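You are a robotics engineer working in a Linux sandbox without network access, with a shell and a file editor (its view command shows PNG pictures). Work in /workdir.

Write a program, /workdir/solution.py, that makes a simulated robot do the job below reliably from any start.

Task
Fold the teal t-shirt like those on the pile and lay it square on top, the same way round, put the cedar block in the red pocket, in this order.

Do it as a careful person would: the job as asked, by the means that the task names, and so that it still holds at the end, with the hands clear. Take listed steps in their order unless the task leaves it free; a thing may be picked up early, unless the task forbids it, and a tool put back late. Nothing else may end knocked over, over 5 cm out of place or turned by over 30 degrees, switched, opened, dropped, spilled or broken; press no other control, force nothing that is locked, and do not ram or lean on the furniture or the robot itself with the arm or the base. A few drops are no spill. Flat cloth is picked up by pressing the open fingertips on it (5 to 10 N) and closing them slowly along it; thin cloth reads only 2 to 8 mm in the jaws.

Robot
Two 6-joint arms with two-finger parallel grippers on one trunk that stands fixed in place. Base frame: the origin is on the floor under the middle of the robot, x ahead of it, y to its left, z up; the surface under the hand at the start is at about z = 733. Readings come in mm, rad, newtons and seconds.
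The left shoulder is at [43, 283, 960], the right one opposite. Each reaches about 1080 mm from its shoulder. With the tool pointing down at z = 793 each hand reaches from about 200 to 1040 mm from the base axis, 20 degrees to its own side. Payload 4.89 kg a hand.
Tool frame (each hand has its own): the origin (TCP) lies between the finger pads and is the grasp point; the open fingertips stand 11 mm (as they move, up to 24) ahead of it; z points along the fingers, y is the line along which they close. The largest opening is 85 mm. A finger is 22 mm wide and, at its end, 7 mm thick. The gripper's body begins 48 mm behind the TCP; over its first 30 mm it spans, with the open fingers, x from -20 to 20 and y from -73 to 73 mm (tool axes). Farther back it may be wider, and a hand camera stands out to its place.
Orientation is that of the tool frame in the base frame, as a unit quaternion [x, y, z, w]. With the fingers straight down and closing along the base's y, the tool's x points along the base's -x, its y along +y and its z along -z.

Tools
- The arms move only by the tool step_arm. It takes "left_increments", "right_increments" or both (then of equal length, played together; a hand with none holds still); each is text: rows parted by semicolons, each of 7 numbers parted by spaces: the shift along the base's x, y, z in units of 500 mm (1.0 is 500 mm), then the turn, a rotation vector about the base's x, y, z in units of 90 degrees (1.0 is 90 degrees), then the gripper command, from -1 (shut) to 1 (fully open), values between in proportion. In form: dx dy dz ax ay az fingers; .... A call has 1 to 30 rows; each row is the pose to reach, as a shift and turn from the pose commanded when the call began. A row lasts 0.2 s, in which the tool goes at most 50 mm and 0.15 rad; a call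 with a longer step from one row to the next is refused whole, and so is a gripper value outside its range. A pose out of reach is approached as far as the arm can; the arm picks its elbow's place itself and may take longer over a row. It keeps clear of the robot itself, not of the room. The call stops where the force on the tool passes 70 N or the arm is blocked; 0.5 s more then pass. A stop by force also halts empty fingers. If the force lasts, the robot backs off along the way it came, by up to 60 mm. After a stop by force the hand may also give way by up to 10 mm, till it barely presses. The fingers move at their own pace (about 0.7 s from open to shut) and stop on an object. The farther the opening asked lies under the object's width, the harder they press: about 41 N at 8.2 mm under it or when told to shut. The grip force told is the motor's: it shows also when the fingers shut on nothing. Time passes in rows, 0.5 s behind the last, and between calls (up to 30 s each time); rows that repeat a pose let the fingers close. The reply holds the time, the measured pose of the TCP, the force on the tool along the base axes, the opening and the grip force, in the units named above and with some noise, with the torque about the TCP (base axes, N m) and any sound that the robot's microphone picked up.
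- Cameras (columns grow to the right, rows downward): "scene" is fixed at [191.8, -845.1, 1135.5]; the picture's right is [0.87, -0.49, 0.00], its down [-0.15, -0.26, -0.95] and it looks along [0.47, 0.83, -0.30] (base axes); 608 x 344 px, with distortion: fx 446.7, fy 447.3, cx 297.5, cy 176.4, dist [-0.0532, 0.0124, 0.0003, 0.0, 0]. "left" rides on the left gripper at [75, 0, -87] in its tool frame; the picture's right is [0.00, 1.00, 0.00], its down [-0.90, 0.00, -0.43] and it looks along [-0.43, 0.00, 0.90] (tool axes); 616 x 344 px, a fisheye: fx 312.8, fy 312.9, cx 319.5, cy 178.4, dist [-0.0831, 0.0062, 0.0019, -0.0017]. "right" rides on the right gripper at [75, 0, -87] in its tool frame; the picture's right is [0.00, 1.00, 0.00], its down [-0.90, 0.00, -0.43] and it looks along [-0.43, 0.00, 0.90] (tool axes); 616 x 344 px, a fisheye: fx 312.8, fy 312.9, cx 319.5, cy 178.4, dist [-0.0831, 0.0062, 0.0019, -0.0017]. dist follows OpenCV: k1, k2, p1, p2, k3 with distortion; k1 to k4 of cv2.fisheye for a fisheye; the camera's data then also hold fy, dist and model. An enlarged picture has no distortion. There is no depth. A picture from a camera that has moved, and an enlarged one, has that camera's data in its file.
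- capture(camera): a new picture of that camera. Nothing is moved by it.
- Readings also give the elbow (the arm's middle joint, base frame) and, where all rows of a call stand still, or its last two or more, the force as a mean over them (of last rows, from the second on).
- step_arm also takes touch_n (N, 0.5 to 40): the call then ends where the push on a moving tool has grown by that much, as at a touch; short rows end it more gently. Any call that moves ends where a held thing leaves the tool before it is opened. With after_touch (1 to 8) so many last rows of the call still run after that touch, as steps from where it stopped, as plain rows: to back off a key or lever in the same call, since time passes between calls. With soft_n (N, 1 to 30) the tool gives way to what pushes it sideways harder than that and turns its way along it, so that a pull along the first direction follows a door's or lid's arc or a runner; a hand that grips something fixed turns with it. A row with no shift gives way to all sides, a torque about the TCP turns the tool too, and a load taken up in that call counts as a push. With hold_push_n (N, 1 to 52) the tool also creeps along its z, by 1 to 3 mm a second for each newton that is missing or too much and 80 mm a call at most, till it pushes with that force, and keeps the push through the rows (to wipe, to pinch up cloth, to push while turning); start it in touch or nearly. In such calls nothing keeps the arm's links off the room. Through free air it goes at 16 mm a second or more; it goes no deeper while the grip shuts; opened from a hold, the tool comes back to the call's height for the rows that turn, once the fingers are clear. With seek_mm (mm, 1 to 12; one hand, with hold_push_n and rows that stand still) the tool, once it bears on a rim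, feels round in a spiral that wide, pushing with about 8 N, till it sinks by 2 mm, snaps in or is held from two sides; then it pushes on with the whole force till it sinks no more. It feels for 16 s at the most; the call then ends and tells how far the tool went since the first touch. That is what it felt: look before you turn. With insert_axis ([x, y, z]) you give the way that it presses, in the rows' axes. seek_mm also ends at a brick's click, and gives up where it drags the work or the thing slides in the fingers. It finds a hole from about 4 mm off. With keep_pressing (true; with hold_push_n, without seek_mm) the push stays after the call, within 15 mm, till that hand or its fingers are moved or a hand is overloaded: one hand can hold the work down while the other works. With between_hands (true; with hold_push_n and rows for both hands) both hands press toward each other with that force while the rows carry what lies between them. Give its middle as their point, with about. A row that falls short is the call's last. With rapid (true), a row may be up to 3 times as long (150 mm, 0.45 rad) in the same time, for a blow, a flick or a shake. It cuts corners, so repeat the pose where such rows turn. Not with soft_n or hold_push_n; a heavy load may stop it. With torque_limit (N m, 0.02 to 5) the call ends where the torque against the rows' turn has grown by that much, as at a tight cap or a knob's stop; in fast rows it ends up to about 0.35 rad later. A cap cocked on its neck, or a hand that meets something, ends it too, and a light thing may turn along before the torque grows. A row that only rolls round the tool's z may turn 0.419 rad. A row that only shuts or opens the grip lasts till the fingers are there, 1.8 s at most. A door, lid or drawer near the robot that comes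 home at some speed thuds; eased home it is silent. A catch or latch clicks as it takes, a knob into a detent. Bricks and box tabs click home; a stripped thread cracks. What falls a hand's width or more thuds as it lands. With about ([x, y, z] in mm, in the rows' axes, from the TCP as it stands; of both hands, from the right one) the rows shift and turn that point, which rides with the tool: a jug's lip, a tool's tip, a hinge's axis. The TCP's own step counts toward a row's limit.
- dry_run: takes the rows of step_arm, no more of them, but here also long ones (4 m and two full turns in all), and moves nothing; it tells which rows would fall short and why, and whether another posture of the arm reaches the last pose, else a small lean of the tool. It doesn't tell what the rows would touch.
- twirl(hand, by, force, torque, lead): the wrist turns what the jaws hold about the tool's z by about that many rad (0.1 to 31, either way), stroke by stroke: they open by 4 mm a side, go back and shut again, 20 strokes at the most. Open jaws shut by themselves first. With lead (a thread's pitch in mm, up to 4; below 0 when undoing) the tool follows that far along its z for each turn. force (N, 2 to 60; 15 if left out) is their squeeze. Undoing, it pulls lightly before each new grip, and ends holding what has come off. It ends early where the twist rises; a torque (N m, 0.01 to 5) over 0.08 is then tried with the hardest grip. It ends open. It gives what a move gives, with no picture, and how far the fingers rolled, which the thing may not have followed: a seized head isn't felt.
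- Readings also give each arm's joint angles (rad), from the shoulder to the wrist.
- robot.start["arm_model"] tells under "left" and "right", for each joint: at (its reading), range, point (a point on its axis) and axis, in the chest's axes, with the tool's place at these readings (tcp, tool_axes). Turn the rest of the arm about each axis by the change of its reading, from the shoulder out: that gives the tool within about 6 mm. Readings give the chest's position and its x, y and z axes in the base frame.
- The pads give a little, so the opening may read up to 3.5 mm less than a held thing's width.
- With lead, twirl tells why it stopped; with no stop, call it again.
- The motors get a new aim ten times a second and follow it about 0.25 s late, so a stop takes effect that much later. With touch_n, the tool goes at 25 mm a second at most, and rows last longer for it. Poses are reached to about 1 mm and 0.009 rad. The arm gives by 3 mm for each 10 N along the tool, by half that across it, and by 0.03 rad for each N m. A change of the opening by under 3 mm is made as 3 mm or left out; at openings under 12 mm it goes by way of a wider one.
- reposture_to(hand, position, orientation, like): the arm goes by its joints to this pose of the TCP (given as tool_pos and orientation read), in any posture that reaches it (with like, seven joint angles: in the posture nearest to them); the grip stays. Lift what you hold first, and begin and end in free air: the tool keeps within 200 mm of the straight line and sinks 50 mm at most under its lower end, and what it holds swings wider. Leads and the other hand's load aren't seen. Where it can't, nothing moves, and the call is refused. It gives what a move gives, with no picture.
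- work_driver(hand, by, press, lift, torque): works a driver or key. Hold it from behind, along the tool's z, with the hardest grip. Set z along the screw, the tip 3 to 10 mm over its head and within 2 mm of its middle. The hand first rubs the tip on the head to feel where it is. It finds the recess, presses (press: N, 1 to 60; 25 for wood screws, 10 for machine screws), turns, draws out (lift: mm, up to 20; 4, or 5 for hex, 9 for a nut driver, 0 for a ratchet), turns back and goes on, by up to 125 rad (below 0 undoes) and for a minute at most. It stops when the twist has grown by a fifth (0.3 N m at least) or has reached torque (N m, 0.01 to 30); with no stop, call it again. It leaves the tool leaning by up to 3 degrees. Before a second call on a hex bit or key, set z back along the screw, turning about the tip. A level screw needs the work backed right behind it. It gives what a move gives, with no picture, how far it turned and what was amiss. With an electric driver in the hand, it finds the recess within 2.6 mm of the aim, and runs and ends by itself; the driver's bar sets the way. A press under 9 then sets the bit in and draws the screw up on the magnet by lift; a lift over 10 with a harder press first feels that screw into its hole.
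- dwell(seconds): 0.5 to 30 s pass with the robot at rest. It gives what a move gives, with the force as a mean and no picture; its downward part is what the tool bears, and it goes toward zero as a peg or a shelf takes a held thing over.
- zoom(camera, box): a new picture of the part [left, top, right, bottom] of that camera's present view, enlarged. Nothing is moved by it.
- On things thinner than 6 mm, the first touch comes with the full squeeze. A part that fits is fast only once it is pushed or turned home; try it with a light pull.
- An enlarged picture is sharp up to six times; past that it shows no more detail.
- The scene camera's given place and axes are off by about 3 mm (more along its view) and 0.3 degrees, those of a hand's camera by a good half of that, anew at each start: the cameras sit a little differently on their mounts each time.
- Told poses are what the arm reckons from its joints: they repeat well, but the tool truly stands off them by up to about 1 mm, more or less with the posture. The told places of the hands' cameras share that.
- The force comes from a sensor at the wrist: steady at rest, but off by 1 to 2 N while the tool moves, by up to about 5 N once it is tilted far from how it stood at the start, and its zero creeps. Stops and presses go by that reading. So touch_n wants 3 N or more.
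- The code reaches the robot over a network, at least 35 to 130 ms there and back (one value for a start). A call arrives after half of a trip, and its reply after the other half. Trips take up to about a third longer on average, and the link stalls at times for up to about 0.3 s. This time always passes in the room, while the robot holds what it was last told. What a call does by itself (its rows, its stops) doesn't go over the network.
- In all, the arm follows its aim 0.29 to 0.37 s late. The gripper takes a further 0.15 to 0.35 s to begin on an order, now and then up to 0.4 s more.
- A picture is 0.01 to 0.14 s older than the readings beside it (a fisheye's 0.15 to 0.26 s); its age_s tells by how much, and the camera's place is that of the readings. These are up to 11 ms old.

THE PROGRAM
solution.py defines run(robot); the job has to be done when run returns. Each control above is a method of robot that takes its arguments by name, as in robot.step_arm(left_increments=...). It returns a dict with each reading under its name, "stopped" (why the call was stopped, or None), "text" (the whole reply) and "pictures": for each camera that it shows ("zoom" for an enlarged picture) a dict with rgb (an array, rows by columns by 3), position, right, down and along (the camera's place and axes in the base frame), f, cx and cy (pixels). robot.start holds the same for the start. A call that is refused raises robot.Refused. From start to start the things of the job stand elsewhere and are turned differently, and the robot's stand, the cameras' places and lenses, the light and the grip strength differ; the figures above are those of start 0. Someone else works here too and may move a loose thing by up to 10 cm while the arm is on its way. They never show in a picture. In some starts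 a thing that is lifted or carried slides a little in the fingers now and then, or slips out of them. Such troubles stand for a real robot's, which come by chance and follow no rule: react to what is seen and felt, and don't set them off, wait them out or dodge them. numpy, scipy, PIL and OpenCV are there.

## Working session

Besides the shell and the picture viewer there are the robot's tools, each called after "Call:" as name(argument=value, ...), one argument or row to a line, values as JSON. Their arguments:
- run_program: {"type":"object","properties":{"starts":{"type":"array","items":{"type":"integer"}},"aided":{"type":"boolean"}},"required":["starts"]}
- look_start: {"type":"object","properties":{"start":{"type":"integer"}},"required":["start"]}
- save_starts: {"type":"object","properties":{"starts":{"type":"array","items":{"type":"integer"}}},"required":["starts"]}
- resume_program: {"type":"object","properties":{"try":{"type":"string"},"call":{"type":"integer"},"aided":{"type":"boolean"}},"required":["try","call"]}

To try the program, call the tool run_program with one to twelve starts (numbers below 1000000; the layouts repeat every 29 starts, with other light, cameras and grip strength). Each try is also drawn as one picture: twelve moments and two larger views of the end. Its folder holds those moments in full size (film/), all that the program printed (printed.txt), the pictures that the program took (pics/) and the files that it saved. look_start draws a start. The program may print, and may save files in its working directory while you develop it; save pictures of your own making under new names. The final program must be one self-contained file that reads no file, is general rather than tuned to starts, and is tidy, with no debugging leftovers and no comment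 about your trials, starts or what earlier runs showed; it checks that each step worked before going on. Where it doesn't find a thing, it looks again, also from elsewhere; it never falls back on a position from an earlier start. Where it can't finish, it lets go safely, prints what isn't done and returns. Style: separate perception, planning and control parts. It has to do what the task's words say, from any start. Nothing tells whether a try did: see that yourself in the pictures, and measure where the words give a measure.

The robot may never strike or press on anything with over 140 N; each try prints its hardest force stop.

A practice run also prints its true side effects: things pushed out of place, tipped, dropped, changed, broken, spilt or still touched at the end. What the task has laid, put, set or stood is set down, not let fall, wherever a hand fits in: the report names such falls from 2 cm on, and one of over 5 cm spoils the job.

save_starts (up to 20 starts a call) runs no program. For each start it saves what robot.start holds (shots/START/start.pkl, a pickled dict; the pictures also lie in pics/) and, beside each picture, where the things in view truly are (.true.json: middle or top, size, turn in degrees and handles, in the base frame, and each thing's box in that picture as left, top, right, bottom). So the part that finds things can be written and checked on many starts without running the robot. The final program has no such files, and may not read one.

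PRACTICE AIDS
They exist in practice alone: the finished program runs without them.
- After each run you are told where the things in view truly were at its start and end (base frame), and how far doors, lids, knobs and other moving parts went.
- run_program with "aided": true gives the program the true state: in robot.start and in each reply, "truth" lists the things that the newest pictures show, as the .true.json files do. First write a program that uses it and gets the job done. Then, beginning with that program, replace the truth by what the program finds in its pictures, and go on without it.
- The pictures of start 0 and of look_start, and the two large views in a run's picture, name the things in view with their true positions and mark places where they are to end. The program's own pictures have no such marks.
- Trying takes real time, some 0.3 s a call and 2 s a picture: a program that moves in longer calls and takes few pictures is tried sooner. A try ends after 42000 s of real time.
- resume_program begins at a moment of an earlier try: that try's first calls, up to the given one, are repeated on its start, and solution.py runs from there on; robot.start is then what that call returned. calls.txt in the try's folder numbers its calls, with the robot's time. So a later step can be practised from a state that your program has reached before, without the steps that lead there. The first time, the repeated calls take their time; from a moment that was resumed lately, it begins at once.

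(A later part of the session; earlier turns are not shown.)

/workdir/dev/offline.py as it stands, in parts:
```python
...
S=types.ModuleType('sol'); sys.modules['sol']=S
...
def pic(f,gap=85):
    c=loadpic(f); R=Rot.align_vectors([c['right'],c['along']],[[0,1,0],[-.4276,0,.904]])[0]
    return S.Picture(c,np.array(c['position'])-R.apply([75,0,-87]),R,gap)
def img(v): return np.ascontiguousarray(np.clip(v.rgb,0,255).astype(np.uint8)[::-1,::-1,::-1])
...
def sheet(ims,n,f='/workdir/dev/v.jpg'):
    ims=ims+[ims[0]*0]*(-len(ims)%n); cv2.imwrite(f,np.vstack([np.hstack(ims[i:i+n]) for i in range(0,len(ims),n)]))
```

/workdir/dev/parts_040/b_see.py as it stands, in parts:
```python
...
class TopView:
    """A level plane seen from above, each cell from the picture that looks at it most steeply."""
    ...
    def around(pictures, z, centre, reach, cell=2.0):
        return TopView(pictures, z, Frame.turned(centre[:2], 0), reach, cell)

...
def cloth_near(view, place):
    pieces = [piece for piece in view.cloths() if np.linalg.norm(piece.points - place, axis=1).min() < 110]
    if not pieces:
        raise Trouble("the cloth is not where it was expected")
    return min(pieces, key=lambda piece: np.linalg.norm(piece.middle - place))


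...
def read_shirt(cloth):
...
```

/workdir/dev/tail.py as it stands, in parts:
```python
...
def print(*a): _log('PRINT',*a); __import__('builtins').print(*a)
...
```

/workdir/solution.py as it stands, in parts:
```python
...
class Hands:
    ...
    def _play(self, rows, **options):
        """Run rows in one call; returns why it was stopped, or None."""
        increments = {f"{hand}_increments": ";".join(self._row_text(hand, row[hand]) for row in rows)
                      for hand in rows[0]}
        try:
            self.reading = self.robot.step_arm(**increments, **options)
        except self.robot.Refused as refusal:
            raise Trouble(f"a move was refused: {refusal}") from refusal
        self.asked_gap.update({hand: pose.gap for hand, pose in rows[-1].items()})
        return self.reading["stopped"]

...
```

Call:
run_program(
  starts=[4350,4351,4352,4353,4355,4356,4358,4359,4360,4361,4364,4369],
)

```text
start 4350: the program ran to its end; ended at 314 s after 154 calls; force stops 0; side effects: none; picture: runs/048_start4350/film.png
truly, at the start (base frame, mm): teal t-shirt middle [723.0, -76.0, 735.0], its own corners (two of the hem, then the upper outer ends) [[936.0, -265.0, 734.0], [920.0, 31.0, 734.0], [638.0, 187.0, 735.0], [582.0, -314.0, 735.0]], the middle of its top edge [521.0, -54.0, 734.0], 100% lying open; cedar block middle [792.0, -404.0, 747.0], turned 161.0 degrees; red pocket top [553.0, 334.0, 738.0], turned -95.0 degrees; folded teal t-shirt middle [728.0, 354.0, 766.0]; keeping tray middle [690.0, 362.0, 741.0], turned -95.0 degrees; folded teal t-shirt middle [723.0, 360.0, 746.0]; numbering press knob middle [773.0, -522.0, 808.0], turned to -0.0 degrees (shut 0.0, open 18.0); shallow basket middle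 [552.0, -463.0, 758.0], turned -97.0 degrees; numbering press middle [777.0, -523.0, 776.0], turned -97.0 degrees; sleeved postcard middle [927.0, 265.0, 733.0], turned -96.0 degrees; postage printer print key middle [1063.0, -347.0, 863.0], slid to -0.0 (shut 0.0, open 3.0); postal scale tare key middle [987.0, -184.0, 755.0], slid to -0.0 (shut 0.0, open 3.0); lot ticket middle [947.0, 433.0, 733.0], turned 81.0 degrees; desk right top drawer middle [600.0, -334.0, 580.0], slid to 0.0 (shut 0.0, open 360.0); postage printer middle [1075.0, -348.0, 795.0], turned -97.0 degrees
truly, at the end (base frame, mm): teal t-shirt middle [713.0, 360.0, 780.0], its own corners (two of the hem, then the upper outer ends) [[840.0, 386.0, 782.0], [822.0, 319.0, 773.0], [734.0, 408.0, 779.0], [725.0, 300.0, 783.0]], the middle of its top edge [820.0, 350.0, 784.0], 27% lying open; cedar block middle [553.0, 332.0, 755.0], turned 175.0 degrees; red pocket top [553.0, 334.0, 738.0], turned -95.0 degrees; shallow basket middle [552.0, -463.0, 758.0], turned -97.0 degrees; keeping tray middle [690.0, 362.0, 741.0], turned -95.0 degrees; folded teal t-shirt middle [729.0, 354.0, 761.0]; folded teal t-shirt middle [723.0, 360.0, 745.0]; numbering press knob middle [773.0, -522.0, 808.0], turned to -0.0 degrees (shut 0.0, open 18.0); numbering press middle [777.0, -523.0, 776.0], turned -97.0 degrees; desk right top drawer middle [600.0, -334.0, 580.0], slid to 0.0 (shut 0.0, open 360.0)
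truly, parts that move: numbering press knob turns from 0 (shut) to 18 (open) degrees: -0 at the start, -0 to -0 on the way, -0 at the end; postage printer print key slides from 0 (shut) to 3 (open) mm: -0 at the start, -0 to -0 on the way, -0 at the end; postal scale tare key slides from 0 (shut) to 3 (open) mm: -0 at the start, -0 to -0 on the way, -0 at the end; desk right top drawer slides from 0 (shut) to 360 (open) mm: 0 at the start, 0 to 0 on the way, 0 at the end; library seal press lever turns from 0 (shut) to 26 (open) degrees: -0 at the start, -0 to -0 on the way, -0 at the end; desk right second drawer slides from 0 (shut) to 360 (open) mm: 0 at the start, 0 to 0 on the way, 0 at the end; library seal press seal die slides from 0 (shut) to 16 (open) mm: -0 at the start, -0 to -0 on the way, -0 at the end; sleeve heat sealer bar turns from 0 (shut) to 24 (open) degrees: -0 at the start, -0 to -0 on the way, -0 at the end

start 4351: the program ran to its end; ended at 309 s after 154 calls; force stops 0; side effects: none; picture: runs/048_start4351/film.png
truly, at the start (base frame, mm): teal t-shirt middle [726.0, 53.0, 739.0], its own corners (two of the hem, then the upper outer ends) [[968.0, -98.0, 738.0], [946.0, 234.0, 739.0], [595.0, 298.0, 740.0], [627.0, -206.0, 740.0]], the middle of its top edge [523.0, 40.0, 738.0], 100% lying open; cedar block middle [836.0, -271.0, 751.0], turned -175.0 degrees; red pocket top [513.0, 403.0, 742.0], turned -87.0 degrees; folded teal t-shirt middle [684.0, 448.0, 770.0]; folded teal t-shirt middle [678.0, 453.0, 750.0]; keeping tray middle [645.0, 450.0, 745.0], turned -87.0 degrees; sleeved postcard middle [888.0, 417.0, 737.0], turned -89.0 degrees; shallow basket middle [605.0, -351.0, 762.0], turned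 -90.0 degrees; lot ticket middle [888.0, 587.0, 737.0], turned -92.0 degrees; numbering press knob middle [832.0, -383.0, 812.0], turned to -0.0 degrees (shut 0.0, open 18.0)
truly, at the end (base frame, mm): teal t-shirt middle [676.0, 461.0, 782.0], its own corners (two of the hem, then the upper outer ends) [[785.0, 509.0, 777.0], [783.0, 418.0, 778.0], [679.0, 507.0, 778.0], [716.0, 403.0, 785.0]], the middle of its top edge [792.0, 478.0, 780.0], 27% lying open; cedar block middle [514.0, 404.0, 759.0], turned -176.0 degrees; red pocket top [513.0, 403.0, 742.0], turned -87.0 degrees; shallow basket middle [605.0, -351.0, 762.0], turned -90.0 degrees; keeping tray middle [645.0, 450.0, 745.0], turned -87.0 degrees; folded teal t-shirt middle [684.0, 448.0, 763.0]; folded teal t-shirt middle [678.0, 453.0, 748.0]; numbering press knob middle [832.0, -383.0, 812.0], turned to -0.0 degrees (shut 0.0, open 18.0); numbering press middle [835.0, -383.0, 780.0], turned -90.0 degrees
truly, parts that move: numbering press knob turns from 0 (shut) to 18 (open) degrees: -0 at the start, -0 to -0 on the way, -0 at the end; postage printer print key slides from 0 (shut) to 3 (open) mm: -0 at the start, -0 to -0 on the way, -0 at the end; postal scale tare key slides from 0 (shut) to 3 (open) mm: -0 at the start, -0 to -0 on the way, -0 at the end; desk right top drawer slides from 0 (shut) to 360 (open) mm: 0 at the start, 0 to 0 on the way, 0 at the end; desk right second drawer slides from 0 (shut) to 360 (open) mm: 0 at the start, 0 to 0 on the way, 0 at the end; library seal press lever turns from 0 (shut) to 26 (open) degrees: -0 at the start, -0 to -0 on the way, -0 at the end; sleeve heat sealer bar turns from 0 (shut) to 24 (open) degrees: -0 at the start, -0 to -0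 on the way, -0 at the end; library seal press seal die slides from 0 (shut) to 16 (open) mm: -0 at the start, -0 to -0 on the way, -0 at the end

start 4352: the program ran to its end; ended at 308 s after 155 calls; force stops 0; side effects: none; picture: runs/048_start4352/film.png
truly, at the start (base frame, mm): teal t-shirt middle [741.0, -45.0, 742.0], its own corners (two of the hem, then the upper outer ends) [[942.0, -243.0, 741.0], [993.0, 87.0, 741.0], [653.0, 210.0, 741.0], [584.0, -263.0, 741.0]], the middle of its top edge [552.0, -36.0, 741.0], 100% lying open; cedar block middle [783.0, -365.0, 753.0], turned 159.0 degrees; red pocket top [578.0, 368.0, 744.0], turned -97.0 degrees; folded teal t-shirt middle [754.0, 384.0, 773.0]; keeping tray middle [716.0, 393.0, 747.0], turned -97.0 degrees; folded teal t-shirt middle [749.0, 390.0, 753.0]; shallow basket middle [578.0, -428.0, 764.0], turned -97.0 degrees; sleeved postcard middle [946.0, 303.0, 740.0], turned -96.0 degrees; numbering press knob middle [799.0, -486.0, 814.0], turned to -0.0 degrees (shut 0.0, open 18.0)
truly, at the end (base frame, mm): teal t-shirt middle [736.0, 387.0, 785.0], its own corners (two of the hem, then the upper outer ends) [[858.0, 437.0, 779.0], [842.0, 334.0, 785.0], [769.0, 442.0, 788.0], [731.0, 350.0, 784.0]], the middle of its top edge [844.0, 369.0, 791.0], 28% lying open; cedar block middle [576.0, 366.0, 761.0], turned 174.0 degrees; red pocket top [578.0, 368.0, 744.0], turned -97.0 degrees; shallow basket middle [578.0, -428.0, 764.0], turned -97.0 degrees; keeping tray middle [716.0, 393.0, 747.0], turned -97.0 degrees; folded teal t-shirt middle [754.0, 384.0, 767.0]; folded teal t-shirt middle [749.0, 390.0, 751.0]; numbering press knob middle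 [799.0, -486.0, 814.0], turned to -0.0 degrees (shut 0.0, open 18.0); numbering press middle [803.0, -486.0, 782.0], turned -97.0 degrees
truly, parts that move: numbering press knob turns from 0 (shut) to 18 (open) degrees: -0 at the start, -0 to -0 on the way, -0 at the end; postal scale tare key slides from 0 (shut) to 3 (open) mm: -0 at the start, -0 to -0 on the way, -0 at the end; library seal press lever turns from 0 (shut) to 26 (open) degrees: -0 at the start, -0 to -0 on the way, -0 at the end; postage printer print key slides from 0 (shut) to 3 (open) mm: -0 at the start, -0 to -0 on the way, -0 at the end; desk right top drawer slides from 0 (shut) to 360 (open) mm: 0 at the start, 0 to 0 on the way, 0 at the end; desk right second drawer slides from 0 (shut) to 360 (open) mm: 45.1 at the start, 45.1 to 45.1 on the way, 45.1 at the end; sleeve heat sealer bar turns from 0 (shut) to 24 (open) degrees: -0 at the start, -0 to -0 on the way, -0 at the end; library seal press seal die slides from 0 (shut) to 16 (open) mm: -0 at the start, -0 to -0 on the way, -0 at the end

start 4353: the program ran to its end; ended at 325 s after 166 calls; force stops 0; side effects: none; picture: runs/048_start4353/film.png
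truly, at the start (base frame, mm): teal t-shirt middle [829.0, -24.0, 733.0], its own corners (two of the hem, then the upper outer ends) [[1049.0, -205.0, 733.0], [1071.0, 127.0, 733.0], [731.0, 236.0, 734.0], [698.0, -268.0, 734.0]], the middle of its top edge [626.0, -10.0, 732.0], 100% lying open; cedar block middle [896.0, -345.0, 745.0], turned 177.0 degrees; red pocket top [637.0, 373.0, 736.0], turned -92.0 degrees; keeping tray middle [773.0, 409.0, 739.0], turned -92.0 degrees; folded teal t-shirt middle [811.0, 404.0, 764.0]; folded teal t-shirt middle [805.0, 409.0, 745.0]
truly, at the end (base frame, mm): teal t-shirt middle [802.0, 409.0, 774.0], its own corners (two of the hem, then the upper outer ends) [[904.0, 451.0, 771.0], [907.0, 362.0, 765.0], [791.0, 454.0, 771.0], [839.0, 353.0, 780.0]], the middle of its top edge [914.0, 420.0, 771.0], 25% lying open; cedar block middle [638.0, 371.0, 753.0], turned 178.0 degrees; red pocket top [637.0, 373.0, 736.0], turned -92.0 degrees; shallow basket middle [686.0, -435.0, 756.0], turned -93.0 degrees; keeping tray middle [773.0, 409.0, 739.0], turned -92.0 degrees; folded teal t-shirt middle [811.0, 404.0, 756.0]; folded teal t-shirt middle [805.0, 409.0, 742.0]
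truly, parts that move: postal scale tare key slides from 0 (shut) to 3 (open) mm: -0 at the start, -0 to -0 on the way, -0 at the end; numbering press knob turns from 0 (shut) to 18 (open) degrees: -0 at the start, -0 to -0 on the way, -0 at the end; library seal press lever turns from 0 (shut) to 26 (open) degrees: -0 at the start, -0 to -0 on the way, -0 at the end; library seal press seal die slides from 0 (shut) to 16 (open) mm: -0 at the start, -0 to -0 on the way, -0 at the end; postage printer print key slides from 0 (shut) to 3 (open) mm: -0 at the start, -0 to -0 on the way, -0 at the end; desk right top drawer slides from 0 (shut) to 360 (open) mm: 0 at the start, 0 to 0 on the way, 0 at the end; desk right second drawer slides from 0 (shut) to 360 (open) mm: 26.4 at the start, 26.4 to 26.4 on the way, 26.4 at the end; sleeve heat sealer bar turns from 0 (shut) to 24 (open) degrees: -0 at the start, -0 to -0 on the way, -0 at the end

start 4355: the program ran to its end; ended at 295 s after 155 calls; force stops 0; side effects: none; picture: runs/048_start4355/film.png
truly, at the start (base frame, mm): teal t-shirt middle [669.0, -17.0, 740.0], its own corners (two of the hem, then the upper outer ends) [[903.0, -180.0, 739.0], [898.0, 153.0, 740.0], [550.0, 233.0, 740.0], [558.0, -272.0, 740.0]], the middle of its top edge [466.0, -21.0, 739.0], 100% lying open; cedar block middle [679.0, -335.0, 751.0], turned 175.0 degrees; red pocket top [509.0, 363.0, 742.0], turned -97.0 degrees; folded teal t-shirt middle [685.0, 377.0, 771.0]; keeping tray middle [647.0, 386.0, 745.0], turned -97.0 degrees; folded teal t-shirt middle [680.0, 383.0, 751.0]; numbering press knob middle [724.0, -463.0, 812.0], turned to -0.0 degrees (shut 0.0, open 18.0); shallow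 basket middle [502.0, -405.0, 762.0], turned -97.0 degrees; numbering press middle [728.0, -463.0, 780.0], turned -97.0 degrees; sleeved postcard middle [872.0, 325.0, 738.0], turned -96.0 degrees; postage printer print key middle [1013.0, -285.0, 868.0], slid to -0.0 (shut 0.0, open 3.0); postal scale tare key middle [936.0, -123.0, 759.0], slid to -0.0 (shut 0.0, open 3.0); lot ticket middle [892.0, 494.0, 738.0], turned -99.0 degrees
truly, at the end (base frame, mm): teal t-shirt middle [667.0, 384.0, 781.0], its own corners (two of the hem, then the upper outer ends) [[780.0, 408.0, 779.0], [772.0, 330.0, 776.0], [679.0, 436.0, 781.0], [694.0, 318.0, 785.0]], the middle of its top edge [782.0, 377.0, 780.0], 27% lying open; cedar block middle [508.0, 362.0, 759.0], turned 173.0 degrees; red pocket top [509.0, 363.0, 742.0], turned -97.0 degrees; shallow basket middle [502.0, -405.0, 762.0], turned -97.0 degrees; keeping tray middle [647.0, 386.0, 745.0], turned -97.0 degrees; numbering press knob middle [724.0, -463.0, 812.0], turned to -0.0 degrees (shut 0.0, open 18.0); folded teal t-shirt middle [685.0, 376.0, 764.0]; folded teal t-shirt middle [680.0, 383.0, 749.0]; numbering press middle [728.0, -463.0, 780.0], turned -97.0 degrees; desk right top drawer middle [550.0, -276.0, 584.0], slid to 0.0 (shut 0.0, open 360.0)
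truly, parts that move: numbering press knob turns from 0 (shut) to 18 (open) degrees: -0 at the start, -0 to -0 on the way, -0 at the end; postage printer print key slides from 0 (shut) to 3 (open) mm: -0 at the start, -0 to -0 on the way, -0 at the end; postal scale tare key slides from 0 (shut) to 3 (open) mm: -0 at the start, -0 to -0 on the way, -0 at the end; library seal press lever turns from 0 (shut) to 26 (open) degrees: -0 at the start, -0 to -0 on the way, -0 at the end; desk right top drawer slides from 0 (shut) to 360 (open) mm: 0 at the start, 0 to 0 on the way, 0 at the end; desk right second drawer slides from 0 (shut) to 360 (open) mm: 0 at the start, 0 to 0 on the way, 0 at the end; sleeve heat sealer bar turns from 0 (shut) to 24 (open) degrees: -0 at the start, -0 to -0 on the way, -0 at the end; library seal press seal die slides from 0 (shut) to 16 (open) mm: -0 at the start, -0 to -0 on the way, -0 at the end

start 4356: the program ran to its end; ended at 307 s after 155 calls; force stops 0; side effects: none; picture: runs/048_start4356/film.png
truly, at the start (base frame, mm): teal t-shirt middle [711.0, 52.0, 733.0], its own corners (two of the hem, then the upper outer ends) [[513.0, 67.0, 750.0], [513.0, -153.0, 732.0], [870.0, -173.0, 733.0], [772.0, 322.0, 733.0]], the middle of its top edge [908.0, 92.0, 732.0], 100% lying open; cedar block middle [798.0, -257.0, 744.0], turned 179.0 degrees; red pocket top [452.0, 399.0, 735.0], turned -84.0 degrees; folded teal t-shirt middle [620.0, 452.0, 764.0]; folded teal t-shirt middle [614.0, 457.0, 744.0]; keeping tray middle [581.0, 452.0, 738.0], turned -84.0 degrees; sleeved postcard middle [814.0, 432.0, 731.0], turned -82.0 degrees; shallow basket middle [626.0, -364.0, 755.0], turned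 -83.0 degrees
truly, at the end (base frame, mm): teal t-shirt middle [609.0, 455.0, 773.0], its own corners (two of the hem, then the upper outer ends) [[716.0, 536.0, 769.0], [739.0, 436.0, 771.0], [612.0, 513.0, 776.0], [607.0, 409.0, 771.0]], the middle of its top edge [713.0, 463.0, 778.0], 26% lying open; cedar block middle [452.0, 399.0, 752.0], turned -174.0 degrees; red pocket top [452.0, 399.0, 735.0], turned -84.0 degrees; folded teal t-shirt middle [620.0, 452.0, 756.0]; keeping tray middle [581.0, 452.0, 738.0], turned -84.0 degrees; shallow basket middle [626.0, -364.0, 755.0], turned -83.0 degrees; folded teal t-shirt middle [614.0, 457.0, 742.0]; numbering press knob middle [855.0, -369.0, 806.0], turned to -0.0 degrees (shut 0.0, open 18.0); sleeved postcard middle [814.0, 432.0, 731.0], turned -82.0 degrees; numbering press middle [858.0, -369.0, 773.0], turned -83.0 degrees; lot ticket middle [794.0, 601.0, 731.0], turned -85.0 degrees
truly, parts that move: numbering press knob turns from 0 (shut) to 18 (open) degrees: -0 at the start, -0 to -0 on the way, -0 at the end; postage printer print key slides from 0 (shut) to 3 (open) mm: -0 at the start, -0 to -0 on the way, -0 at the end; desk right top drawer slides from 0 (shut) to 360 (open) mm: 52.7 at the start, 52.7 to 52.7 on the way, 52.7 at the end; postal scale tare key slides from 0 (shut) to 3 (open) mm: -0 at the start, -0 to -0 on the way, -0 at the end; desk right second drawer slides from 0 (shut) to 360 (open) mm: 0 at the start, 0 to 0 on the way, 0 at the end; library seal press lever turns from 0 (shut) to 26 (open) degrees: -0 at the start, -0 to -0 on the way, -0 at the end; library seal press seal die slides from 0 (shut) to 16 (open) mm: -0 at the start, -0 to -0 on the way, -0 at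 the end; sleeve heat sealer bar turns from 0 (shut) to 24 (open) degrees: -0 at the start, -0 to -0 on the way, -0 at the end

start 4358: the program ran to its end; ended at 131 s after 88 calls; force stops 0; side effects: none; picture: runs/048_start4358/film.png
truly, at the start (base frame, mm): teal t-shirt middle [712.0, 48.0, 735.0], its own corners (two of the hem, then the upper outer ends) [[476.0, 195.0, 733.0], [494.0, -138.0, 733.0], [865.0, -141.0, 733.0], [821.0, 292.0, 734.0]], the middle of its top edge [898.0, 57.0, 755.0], 96% lying open; cedar block middle [754.0, -291.0, 745.0], turned -172.0 degrees; red pocket top [515.0, 431.0, 736.0], turned -93.0 degrees; numbering press knob middle [772.0, -407.0, 806.0], turned to -0.0 degrees (shut 0.0, open 18.0); shallow basket middle [548.0, -358.0, 756.0], turned -94.0 degrees; folded teal t-shirt middle [690.0, 458.0, 765.0]; numbering press middle [776.0, -407.0, 774.0], turned -94.0 degrees; folded teal t-shirt middle [684.0, 464.0, 745.0]; keeping tray middle [651.0, 465.0, 739.0], turned -93.0 degrees; sleeved postcard middle [889.0, 386.0, 732.0], turned -93.0 degrees; postage printer print key middle [1053.0, -218.0, 861.0], slid to -0.0 (shut 0.0, open 3.0)
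truly, at the end (base frame, mm): teal t-shirt middle [688.0, 182.0, 741.0], its own corners (two of the hem, then the upper outer ends) [[784.0, 301.0, 733.0], [618.0, 314.0, 738.0], [690.0, 179.0, 750.0], [659.0, 200.0, 737.0]], the middle of its top edge [691.0, 281.0, 733.0], 34% lying open; cedar block middle [754.0, -291.0, 745.0], turned -172.0 degrees; red pocket top [515.0, 431.0, 736.0], turned -93.0 degrees; folded teal t-shirt middle [690.0, 458.0, 765.0]; folded teal t-shirt middle [684.0, 464.0, 745.0]
truly, parts that move: numbering press knob turns from 0 (shut) to 18 (open) degrees: -0 at the start, -0 to -0 on the way, -0 at the end; postage printer print key slides from 0 (shut) to 3 (open) mm: -0 at the start, -0 to -0 on the way, -0 at the end; postal scale tare key slides from 0 (shut) to 3 (open) mm: -0 at the start, -0 to -0 on the way, -0 at the end; desk right top drawer slides from 0 (shut) to 360 (open) mm: 0 at the start, 0 to 0 on the way, 0 at the end; desk right second drawer slides from 0 (shut) to 360 (open) mm: 0 at the start, 0 to 0 on the way, 0 at the end; library seal press lever turns from 0 (shut) to 26 (open) degrees: -0 at the start, -0 to -0 on the way, -0 at the end; sleeve heat sealer bar turns from 0 (shut) to 24 (open) degrees: -0 at the start, -0 to -0 on the way, -0 at the end
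Not done: the shirt is not folded and on the pile, so the block was left where it is (the shirt has lost its shape).

start 4359: the program ran to its end; ended at 315 s after 155 calls; force stops 0; side effects: none; picture: runs/048_start4359/film.png
truly, at the start (base frame, mm): teal t-shirt middle [781.0, -103.0, 732.0], its own corners (two of the hem, then the upper outer ends) [[1017.0, -264.0, 732.0], [1009.0, 69.0, 732.0], [661.0, 147.0, 733.0], [672.0, -358.0, 733.0]], the middle of its top edge [578.0, -107.0, 732.0], 100% lying open; cedar block middle [850.0, -427.0, 744.0], turned 146.0 degrees; red pocket top [615.0, 284.0, 735.0], turned -93.0 degrees; shallow basket middle [617.0, -491.0, 755.0], turned -96.0 degrees; numbering press knob middle [839.0, -548.0, 805.0], turned to -0.0 degrees (shut 0.0, open 18.0); folded teal t-shirt middle [790.0, 309.0, 764.0]; keeping tray middle [751.0, 316.0, 738.0], turned -93.0 degrees; numbering press middle [843.0, -548.0, 773.0], turned -96.0 degrees; desk right top drawer middle [664.0, -362.0, 577.0], slid to 0.0 (shut 0.0, open 360.0); folded teal t-shirt middle [784.0, 315.0, 744.0]
truly, at the end (base frame, mm): teal t-shirt middle [770.0, 311.0, 775.0], its own corners (two of the hem, then the upper outer ends) [[876.0, 344.0, 770.0], [878.0, 259.0, 768.0], [766.0, 356.0, 772.0], [792.0, 244.0, 785.0]], the middle of its top edge [883.0, 301.0, 774.0], 26% lying open; cedar block middle [614.0, 279.0, 752.0], turned 177.0 degrees; red pocket top [615.0, 284.0, 735.0], turned -93.0 degrees; shallow basket middle [617.0, -491.0, 755.0], turned -96.0 degrees; keeping tray middle [751.0, 316.0, 738.0], turned -93.0 degrees; folded teal t-shirt middle [789.0, 309.0, 757.0]; folded teal t-shirt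 middle [784.0, 315.0, 741.0]; numbering press knob middle [839.0, -548.0, 805.0], turned to -0.0 degrees (shut 0.0, open 18.0)
truly, parts that move: numbering press knob turns from 0 (shut) to 18 (open) degrees: -0 at the start, -0 to -0 on the way, -0 at the end; desk right top drawer slides from 0 (shut) to 360 (open) mm: 0 at the start, 0 to 0 on the way, 0 at the end; library seal press lever turns from 0 (shut) to 26 (open) degrees: -0 at the start, -0 to -0 on the way, -0 at the end; postal scale tare key slides from 0 (shut) to 3 (open) mm: -0 at the start, -0 to -0 on the way, -0 at the end; postage printer print key slides from 0 (shut) to 3 (open) mm: -0 at the start, -0 to -0 on the way, -0 at the end; desk right second drawer slides from 0 (shut) to 360 (open) mm: 0 at the start, 0 to 0 on the way, 0 at the end; sleeve heat sealer bar turns from 0 (shut) to 24 (open) degrees: -0 at the start, -0 to -0 on the way, -0 at the end; library seal press seal die slides from 0 (shut) to 16 (open) mm: -0 at the start, -0 to -0 on the way, -0 at the end

start 4360: the program ran to its end; ended at 299 s after 154 calls; force stops 0; side effects: none; picture: runs/048_start4360/film.png
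truly, at the start (base frame, mm): teal t-shirt middle [816.0, 201.0, 739.0], its own corners (two of the hem, then the upper outer ends) [[552.0, 310.0, 738.0], [628.0, -14.0, 739.0], [985.0, -19.0, 740.0], [870.0, 473.0, 740.0]], the middle of its top edge [1013.0, 247.0, 738.0], 100% lying open; cedar block middle [884.0, -111.0, 751.0], turned -174.0 degrees; red pocket top [574.0, 548.0, 742.0], turned -85.0 degrees; keeping tray middle [704.0, 599.0, 745.0], turned -85.0 degrees; folded teal t-shirt middle [743.0, 599.0, 770.0]; folded teal t-shirt middle [736.0, 604.0, 750.0]
truly, at the end (base frame, mm): teal t-shirt middle [728.0, 601.0, 782.0], its own corners (two of the hem, then the upper outer ends) [[842.0, 668.0, 778.0], [840.0, 558.0, 774.0], [730.0, 642.0, 779.0], [755.0, 539.0, 784.0]], the middle of its top edge [835.0, 611.0, 786.0], 27% lying open; cedar block middle [573.0, 547.0, 759.0], turned -175.0 degrees; red pocket top [574.0, 548.0, 742.0], turned -85.0 degrees; shallow basket middle [719.0, -215.0, 762.0], turned -85.0 degrees; keeping tray middle [704.0, 599.0, 745.0], turned -85.0 degrees; folded teal t-shirt middle [743.0, 599.0, 764.0]; folded teal t-shirt middle [736.0, 604.0, 749.0]
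truly, parts that move: numbering press knob turns from 0 (shut) to 18 (open) degrees: -0 at the start, -0 to -0 on the way, -0 at the end; postal scale tare key slides from 0 (shut) to 3 (open) mm: -0 at the start, -0 to -0 on the way, -0 at the end; library seal press lever turns from 0 (shut) to 26 (open) degrees: -0 at the start, -0 to -0 on the way, -0 at the end; library seal press seal die slides from 0 (shut) to 16 (open) mm: -0 at the start, -0 to -0 on the way, -0 at the end; postage printer print key slides from 0 (shut) to 3 (open) mm: -0 at the start, -0 to -0 on the way, -0 at the end; sleeve heat sealer bar turns from 0 (shut) to 24 (open) degrees: -0 at the start, -0 to -0 on the way, -0 at the end; desk right top drawer slides from 0 (shut) to 360 (open) mm: 0 at the start, 0 to 0 on the way, 0 at the end; desk right second drawer slides from 0 (shut) to 360 (open) mm: 0 at the start, 0 to 0 on the way, 0 at the end

start 4361: the program ran to its end; ended at 305 s after 155 calls; force stops 0; side effects: none; picture: runs/048_start4361/film.png
truly, at the start (base frame, mm): teal t-shirt middle [728.0, 108.0, 740.0], its own corners (two of the hem, then the upper outer ends) [[959.0, -59.0, 739.0], [960.0, 274.0, 740.0], [614.0, 361.0, 740.0], [613.0, -144.0, 740.0]], the middle of its top edge [525.0, 109.0, 739.0], 100% lying open; cedar block middle [813.0, -212.0, 751.0], turned 177.0 degrees; red pocket top [500.0, 484.0, 742.0], turned -92.0 degrees; shallow basket middle [620.0, -298.0, 762.0], turned -89.0 degrees; numbering press knob middle [846.0, -326.0, 813.0], turned to -0.0 degrees (shut 0.0, open 18.0); folded teal t-shirt middle [674.0, 515.0, 771.0]; keeping tray middle [635.0, 520.0, 745.0], turned -92.0 degrees;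 folded teal t-shirt middle [668.0, 521.0, 751.0]; numbering press middle [850.0, -326.0, 780.0], turned -88.0 degrees
truly, at the end (base frame, mm): teal t-shirt middle [659.0, 514.0, 781.0], its own corners (two of the hem, then the upper outer ends) [[770.0, 550.0, 776.0], [762.0, 465.0, 771.0], [647.0, 566.0, 778.0], [685.0, 448.0, 793.0]], the middle of its top edge [771.0, 509.0, 778.0], 26% lying open; cedar block middle [501.0, 484.0, 759.0], turned 179.0 degrees; red pocket top [500.0, 484.0, 742.0], turned -92.0 degrees; shallow basket middle [620.0, -298.0, 762.0], turned -89.0 degrees; keeping tray middle [635.0, 520.0, 745.0], turned -92.0 degrees; folded teal t-shirt middle [674.0, 515.0, 763.0]; folded teal t-shirt middle [668.0, 521.0, 748.0]; numbering press knob middle [846.0, -326.0, 813.0], turned to -0.0 degrees (shut 0.0, open 18.0); numbering press middle [850.0, -326.0, 780.0], turned -88.0 degrees
truly, parts that move: numbering press knob turns from 0 (shut) to 18 (open) degrees: -0 at the start, -0 to -0 on the way, -0 at the end; postage printer print key slides from 0 (shut) to 3 (open) mm: -0 at the start, -0 to -0 on the way, -0 at the end; postal scale tare key slides from 0 (shut) to 3 (open) mm: -0 at the start, -0 to -0 on the way, -0 at the end; library seal press lever turns from 0 (shut) to 26 (open) degrees: -0 at the start, -0 to -0 on the way, -0 at the end; desk right top drawer slides from 0 (shut) to 360 (open) mm: 0 at the start, 0 to 0 on the way, 0 at the end; desk right second drawer slides from 0 (shut) to 360 (open) mm: 0 at the start, 0 to 0 on the way, 0 at the end; sleeve heat sealer bar turns from 0 (shut) to 24 (open) degrees: -0 at the start, -0 to -0 on the way, -0 at the end; library seal press seal die slides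 from 0 (shut) to 16 (open) mm: -0 at the start, -0 to -0 on the way, -0 at the end

start 4364: the program ran to its end; ended at 301 s after 154 calls; force stops 0; side effects: none; picture: runs/048_start4364/film.png
truly, at the start (base frame, mm): teal t-shirt middle [704.0, 25.0, 734.0], its own corners (two of the hem, then the upper outer ends) [[936.0, -142.0, 733.0], [936.0, 191.0, 734.0], [590.0, 277.0, 735.0], [589.0, -228.0, 735.0]], the middle of its top edge [501.0, 25.0, 733.0], 100% lying open; cedar block middle [762.0, -290.0, 746.0], turned -171.0 degrees; red pocket top [481.0, 413.0, 737.0], turned -89.0 degrees; folded teal t-shirt middle [654.0, 451.0, 765.0]; folded teal t-shirt middle [647.0, 457.0, 745.0]; keeping tray middle [615.0, 455.0, 740.0], turned -89.0 degrees; sleeved postcard middle [856.0, 392.0, 732.0], turned -87.0 degrees; shallow basket middle [595.0, -384.0, 757.0], turned -88.0 degrees
truly, at the end (base frame, mm): teal t-shirt middle [636.0, 460.0, 777.0], its own corners (two of the hem, then the upper outer ends) [[743.0, 509.0, 772.0], [747.0, 420.0, 775.0], [640.0, 494.0, 779.0], [666.0, 398.0, 781.0]], the middle of its top edge [747.0, 465.0, 775.0], 27% lying open; cedar block middle [482.0, 411.0, 754.0], turned 180.0 degrees; red pocket top [481.0, 413.0, 737.0], turned -89.0 degrees; shallow basket middle [595.0, -384.0, 757.0], turned -88.0 degrees; folded teal t-shirt middle [654.0, 451.0, 759.0]; keeping tray middle [615.0, 455.0, 740.0], turned -89.0 degrees; folded teal t-shirt middle [647.0, 457.0, 744.0]; numbering press knob middle [823.0, -409.0, 807.0], turned to -0.0 degrees (shut 0.0, open 18.0); numbering press middle [826.0, -409.0, 775.0], turned -88.0 degrees; sleeved postcard middle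 [856.0, 392.0, 732.0], turned -87.0 degrees
truly, parts that move: postage printer print key slides from 0 (shut) to 3 (open) mm: -0 at the start, -0 to -0 on the way, -0 at the end; numbering press knob turns from 0 (shut) to 18 (open) degrees: -0 at the start, -0 to -0 on the way, -0 at the end; postal scale tare key slides from 0 (shut) to 3 (open) mm: -0 at the start, -0 to -0 on the way, -0 at the end; library seal press lever turns from 0 (shut) to 26 (open) degrees: -0 at the start, -0 to -0 on the way, -0 at the end; library seal press seal die slides from 0 (shut) to 16 (open) mm: -0 at the start, -0 to -0 on the way, -0 at the end; desk right top drawer slides from 0 (shut) to 360 (open) mm: 0 at the start, 0 to 0 on the way, 0 at the end; sleeve heat sealer bar turns from 0 (shut) to 24 (open) degrees: -0 at the start, -0 to -0 on the way, -0 at the end

start 4369: the program ran to its end; ended at 300 s after 154 calls; force stops 0; side effects: none; picture: runs/048_start4369/film.png
truly, at the start (base frame, mm): teal t-shirt middle [721.0, 168.0, 732.0], its own corners (two of the hem, then the upper outer ends) [[459.0, 283.0, 732.0], [528.0, -43.0, 733.0], [885.0, -55.0, 733.0], [781.0, 439.0, 733.0]], the middle of its top edge [919.0, 210.0, 732.0], 100% lying open; cedar block middle [829.0, -140.0, 744.0], turned -177.0 degrees; red pocket top [460.0, 530.0, 735.0], turned -86.0 degrees; folded teal t-shirt middle [630.0, 577.0, 764.0]; keeping tray middle [591.0, 578.0, 738.0], turned -86.0 degrees; folded teal t-shirt middle [624.0, 582.0, 744.0]; sleeved postcard middle [831.0, 544.0, 731.0], turned 97.0 degrees
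truly, at the end (base frame, mm): teal t-shirt middle [610.0, 576.0, 774.0], its own corners (two of the hem, then the upper outer ends) [[725.0, 637.0, 772.0], [726.0, 542.0, 767.0], [611.0, 625.0, 775.0], [637.0, 511.0, 777.0]], the middle of its top edge [718.0, 579.0, 777.0], 27% lying open; cedar block middle [459.0, 530.0, 752.0], turned -176.0 degrees; red pocket top [460.0, 530.0, 735.0], turned -86.0 degrees; shallow basket middle [627.0, -224.0, 755.0], turned -83.0 degrees; folded teal t-shirt middle [630.0, 577.0, 756.0]; keeping tray middle [591.0, 578.0, 738.0], turned -86.0 degrees; folded teal t-shirt middle [624.0, 582.0, 741.0]; numbering press knob middle [861.0, -257.0, 805.0], turned to -0.0 degrees (shut 0.0, open 18.0)
truly, parts that move: numbering press knob turns from 0 (shut) to 18 (open) degrees: -0 at the start, -0 to -0 on the way, -0 at the end; postage printer print key slides from 0 (shut) to 3 (open) mm: -0 at the start, -0 to -0 on the way, -0 at the end; desk right top drawer slides from 0 (shut) to 360 (open) mm: 0 at the start, 0 to 0 on the way, 0 at the end; postal scale tare key slides from 0 (shut) to 3 (open) mm: -0 at the start, -0 to -0 on the way, -0 at the end; library seal press lever turns from 0 (shut) to 26 (open) degrees: -0 at the start, -0 to -0 on the way, -0 at the end; library seal press seal die slides from 0 (shut) to 16 (open) mm: -0 at the start, -0 to -0 on the way, -0 at the end; sleeve heat sealer bar turns from 0 (shut) to 24 (open) degrees: -0 at the start, -0 to -0 on the way, -0 at the end; desk right second drawer slides from 0 (shut) to 360 (open) mm: 0 at the start, 0 to 0 on the way, 0 at the end
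```

View /workdir/runs/048_start4358/film.png

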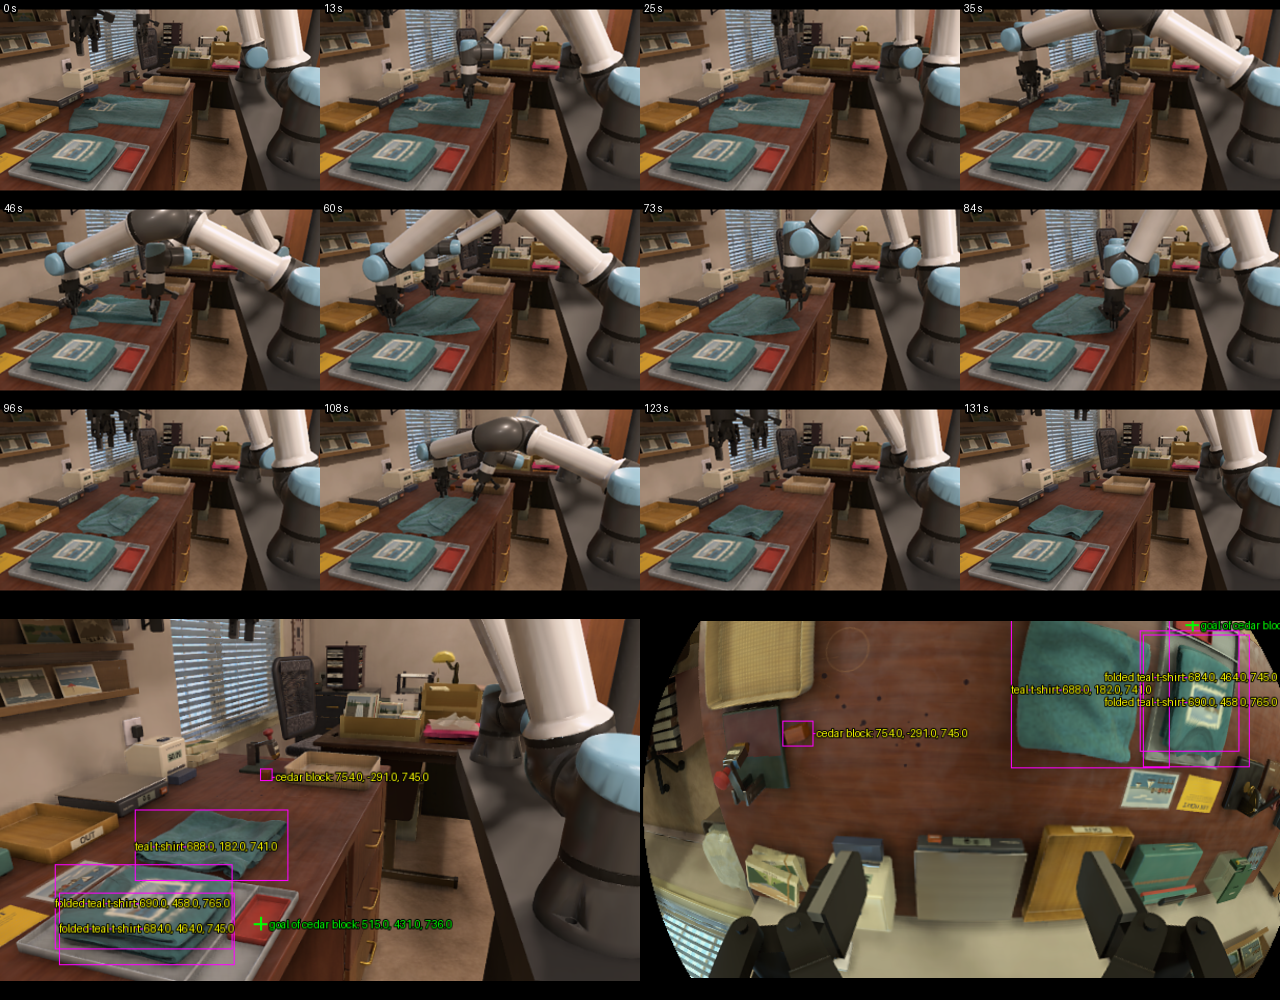

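```bash
cd /workdir; cp solution.py dev/solution_048.py; cp -r dev/parts dev/parts_048; cat runs/048_start4358/calls.txt | tr '\n' ';' | sed 's/ s / /g; s/step_arm/S/g; s/capture/C/g; s/dwell/D/g'; echo; ls runs/048_start4358/pics | grep png | tr '\n' ' '; cd dev; python3 t12.py 048 | grep -v '^   '; cat offline.py
```

```text
1 2.1 S;2 3.2 D;3 3.2 C;4 3.3 C;5 5.5 S;6 6.6 D;7 6.7 C;8 6.7 C;9 9.8 S;10 12.6 S;11 13.9 S;12 16.6 S;13 18.5 S;14 19.6 D;15 19.6 C;16 21.3 S;17 22.4 D;18 22.4 C;19 24.6 S;20 25.7 D;21 25.8 C;22 25.8 C;23 28.7 S;24 29.7 D;25 29.8 C;26 29.8 C;27 34.1 S;28 35.1 D;29 35.2 C;30 35.2 C;31 36.6 S;32 38.2 S;33 39.8 S;34 40.8 S;35 46.5 S;36 47.9 S;37 53.8 S;38 60.5 S;39 62.1 S;40 63.8 S;41 67.1 S;42 68.2 D;43 68.2 C;44 68.3 C;45 71.9 S;46 73.0 D;47 73.0 C;48 73.1 C;49 74.5 S;50 76.0 S;51 77.6 S;52 78.5 S;53 84.2 S;54 85.5 S;55 89.5 S;56 90.8 S;57 92.6 S;58 96.3 S;59 97.3 D;60 97.4 C;61 97.5 C;62 100.7 S;63 101.7 D;64 101.8 C;65 101.8 C;66 103.2 S;67 105.1 S;68 106.8 S;69 107.7 S;70 109.2 S;71 110.5 S;72 116.1 S;73 117.6 S;74 119.3 S;75 120.6 S;76 122.5 S;77 123.6 D;78 123.6 C;79 123.7 C;80 125.3 S;81 126.3 D;82 126.4 C;83 126.5 C;84 128.6 S;85 129.7 D;86 129.7 C;87 129.8 C;88 131.2 S;
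000_left.png 000_right.png 000_scene.png 003_left.png 004_right.png 008_left.png 009_right.png 018_left.png 021_left.png 025_left.png 026_right.png 030_left.png 031_right.png 035_right.png 036_left.png 054_left.png 055_right.png 059_left.png 060_right.png 076_left.png 077_right.png 081_left.png 082_right.png 098_left.png 099_right.png 102_left.png 103_right.png 107_left.png 108_right.png 350 size -3 +6 turn -0.9 off [-2.  2.] past pile [ 4. 10.  4.  3.] past own [9. 5. 3. 2.] dz 16.0
351 size +5 +9 turn 2.0 off [4. 8.] past pile [16. 17.  4. -1.] past own [8. 4. 6. 5.] dz 18.0
352 size -5 +11 turn -0.7 off [-4. -3.] past pile [ 4.  5.  5. 11.] past own [9. 3. 4. 2.] dz 16.0
353 size +1 +1 turn 3.0 off [0. 1.] past pile [16.  9.  3.  3.] past own [13.  5.  5.  4.] dz 14.0
355 size +1 +2 turn 2.4 off [-3.  2.] past pile [ 8. 10.  6.  3.] past own [8. 6. 2. 4.] dz 14.0
356 size +0 +3 turn 2.2 off [ 0. -2.] past pile [13.  3.  5.  9.] past own [11.  4.  5.  4.] dz 12.0
359 size -2 +3 turn 2.1 off [-3.  0.] past pile [4. 9. 4. 7.] past own [7. 5. 3. 2.] dz 12.0
360 size -6 +9 turn 1.2 off [-1.  1.] past pile [9. 9. 4. 6.] past own [11.  4.  6.  3.] dz 14.0
361 size -2 -1 turn 0.9 off [-2. -1.] past pile [5. 3. 4. 6.] past own [8. 3. 2. 4.] dz 16.0
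364 size -3 +7 turn 1.8 off [-4.  6.] past pile [ 2. 17.  5.  0.] past own [9. 7. 2. 3.] dz 16.0
369 size -5 +11 turn 3.4 off [-6.  1.] past pile [ 1. 12.  7.  9.] past own [12.  3.  4.  3.] dz 14.0
[-5.36363636  3.54545455 -1.63636364 -2.18181818] [5.75677825 8.71115937 5.31332334 0.7158189 ]
import sys,glob,json,cv2,numpy as np
sys.path.insert(0,'/workdir/dev')
from geo import truth,loadpic
import types
S=types.ModuleType('sol'); sys.modules['sol']=S
exec(compile(''.join(open(f).read() for f in sorted(glob.glob('/workdir/dev/parts/*.py'))),'sol','exec'),S.__dict__)
from scipy.spatial.transform import Rotation as Rot
def pic(f,gap=85):
    c=loadpic(f); R=Rot.align_vectors([c['right'],c['along']],[[0,1,0],[-.4276,0,.904]])[0]
    return S.Picture(c,np.array(c['position'])-R.apply([75,0,-87]),R,gap)
def img(v): return np.ascontiguousarray(np.clip(v.rgb,0,255).astype(np.uint8)[::-1,::-1,::-1])
def dots(im,v,P,col,r=0):
    o=v.points[-1,-1]; a=(v.points[-2,-1]-o)/v.cell**2; b=(v.points[-1,-2]-o)/v.cell**2
    for p in np.atleast_2d(P): cv2.circle(im,(int(round((p[:2]-o)@b)),int(round((p[:2]-o)@a))),r,col,-1)
def sheet(ims,n,f='/workdir/dev/v.jpg'):
    ims=ims+[ims[0]*0]*(-len(ims)%n); cv2.imwrite(f,np.vstack([np.hstack(ims[i:i+n]) for i in range(0,len(ims),n)]))
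```

```bash
cd /workdir/dev; cat > t20.py <<'E'
from offline import *
d='/workdir/runs/048_start4358/pics/'
def P(*n): return [pic(glob.glob(d+'%03d_*.png'%k)[0]) for k in n]
ims=[]
for pics,z,c,r in ((P(25,26,30,31),735,(720,50),330),(P(54,55),736,(660,60),330),(P(76,77),738,(690,60),330),(P(98,99),745,(690,150),330)):
    v=S.TopView.around(pics,z,np.array(c,float),r,1.2); ims.append(np.clip(img(v)*1.4,0,255).astype(np.uint8))
    cl=S.cloth_near(S.TopView.around(pics,z,np.array(c,float),400),np.array(c,float)); print(cv2.minAreaRect(np.float32(cl.points)),cl.area)
sheet(ims,2)
cl=S.cloth_near(S.TopView.around(P(25,26,30,31),735,np.array((720,50.)),400),np.array((720,50.)))
s=S.read_shirt(cl); print(s.frame,s.scale,s.rumpled)
E
python3 t20.py
```

```text
((700.0, 71.0), (446.0, 440.0), 90.0) 140752.0
((650.141357421875, 93.13778686523438), (439.9682922363281, 366.0792236328125), 87.42085266113281) 123040.0
((678.6404418945312, 82.45414733886719), (438.050537109375, 229.62791442871094), 84.92039489746094) 93944.0
((695.0982055664062, 192.52728271484375), (230.07098388671875, 233.76710510253906), 82.303955078125) 50380.0
Frame(origin=array([484.64054706,  29.70099011]), along=array([0.99948923, 0.03195733]), across=array([-0.03195733,  0.99948923])) 0.9810178686403109 {1: 13.504188550825646, -1: 359.379209278551}
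```

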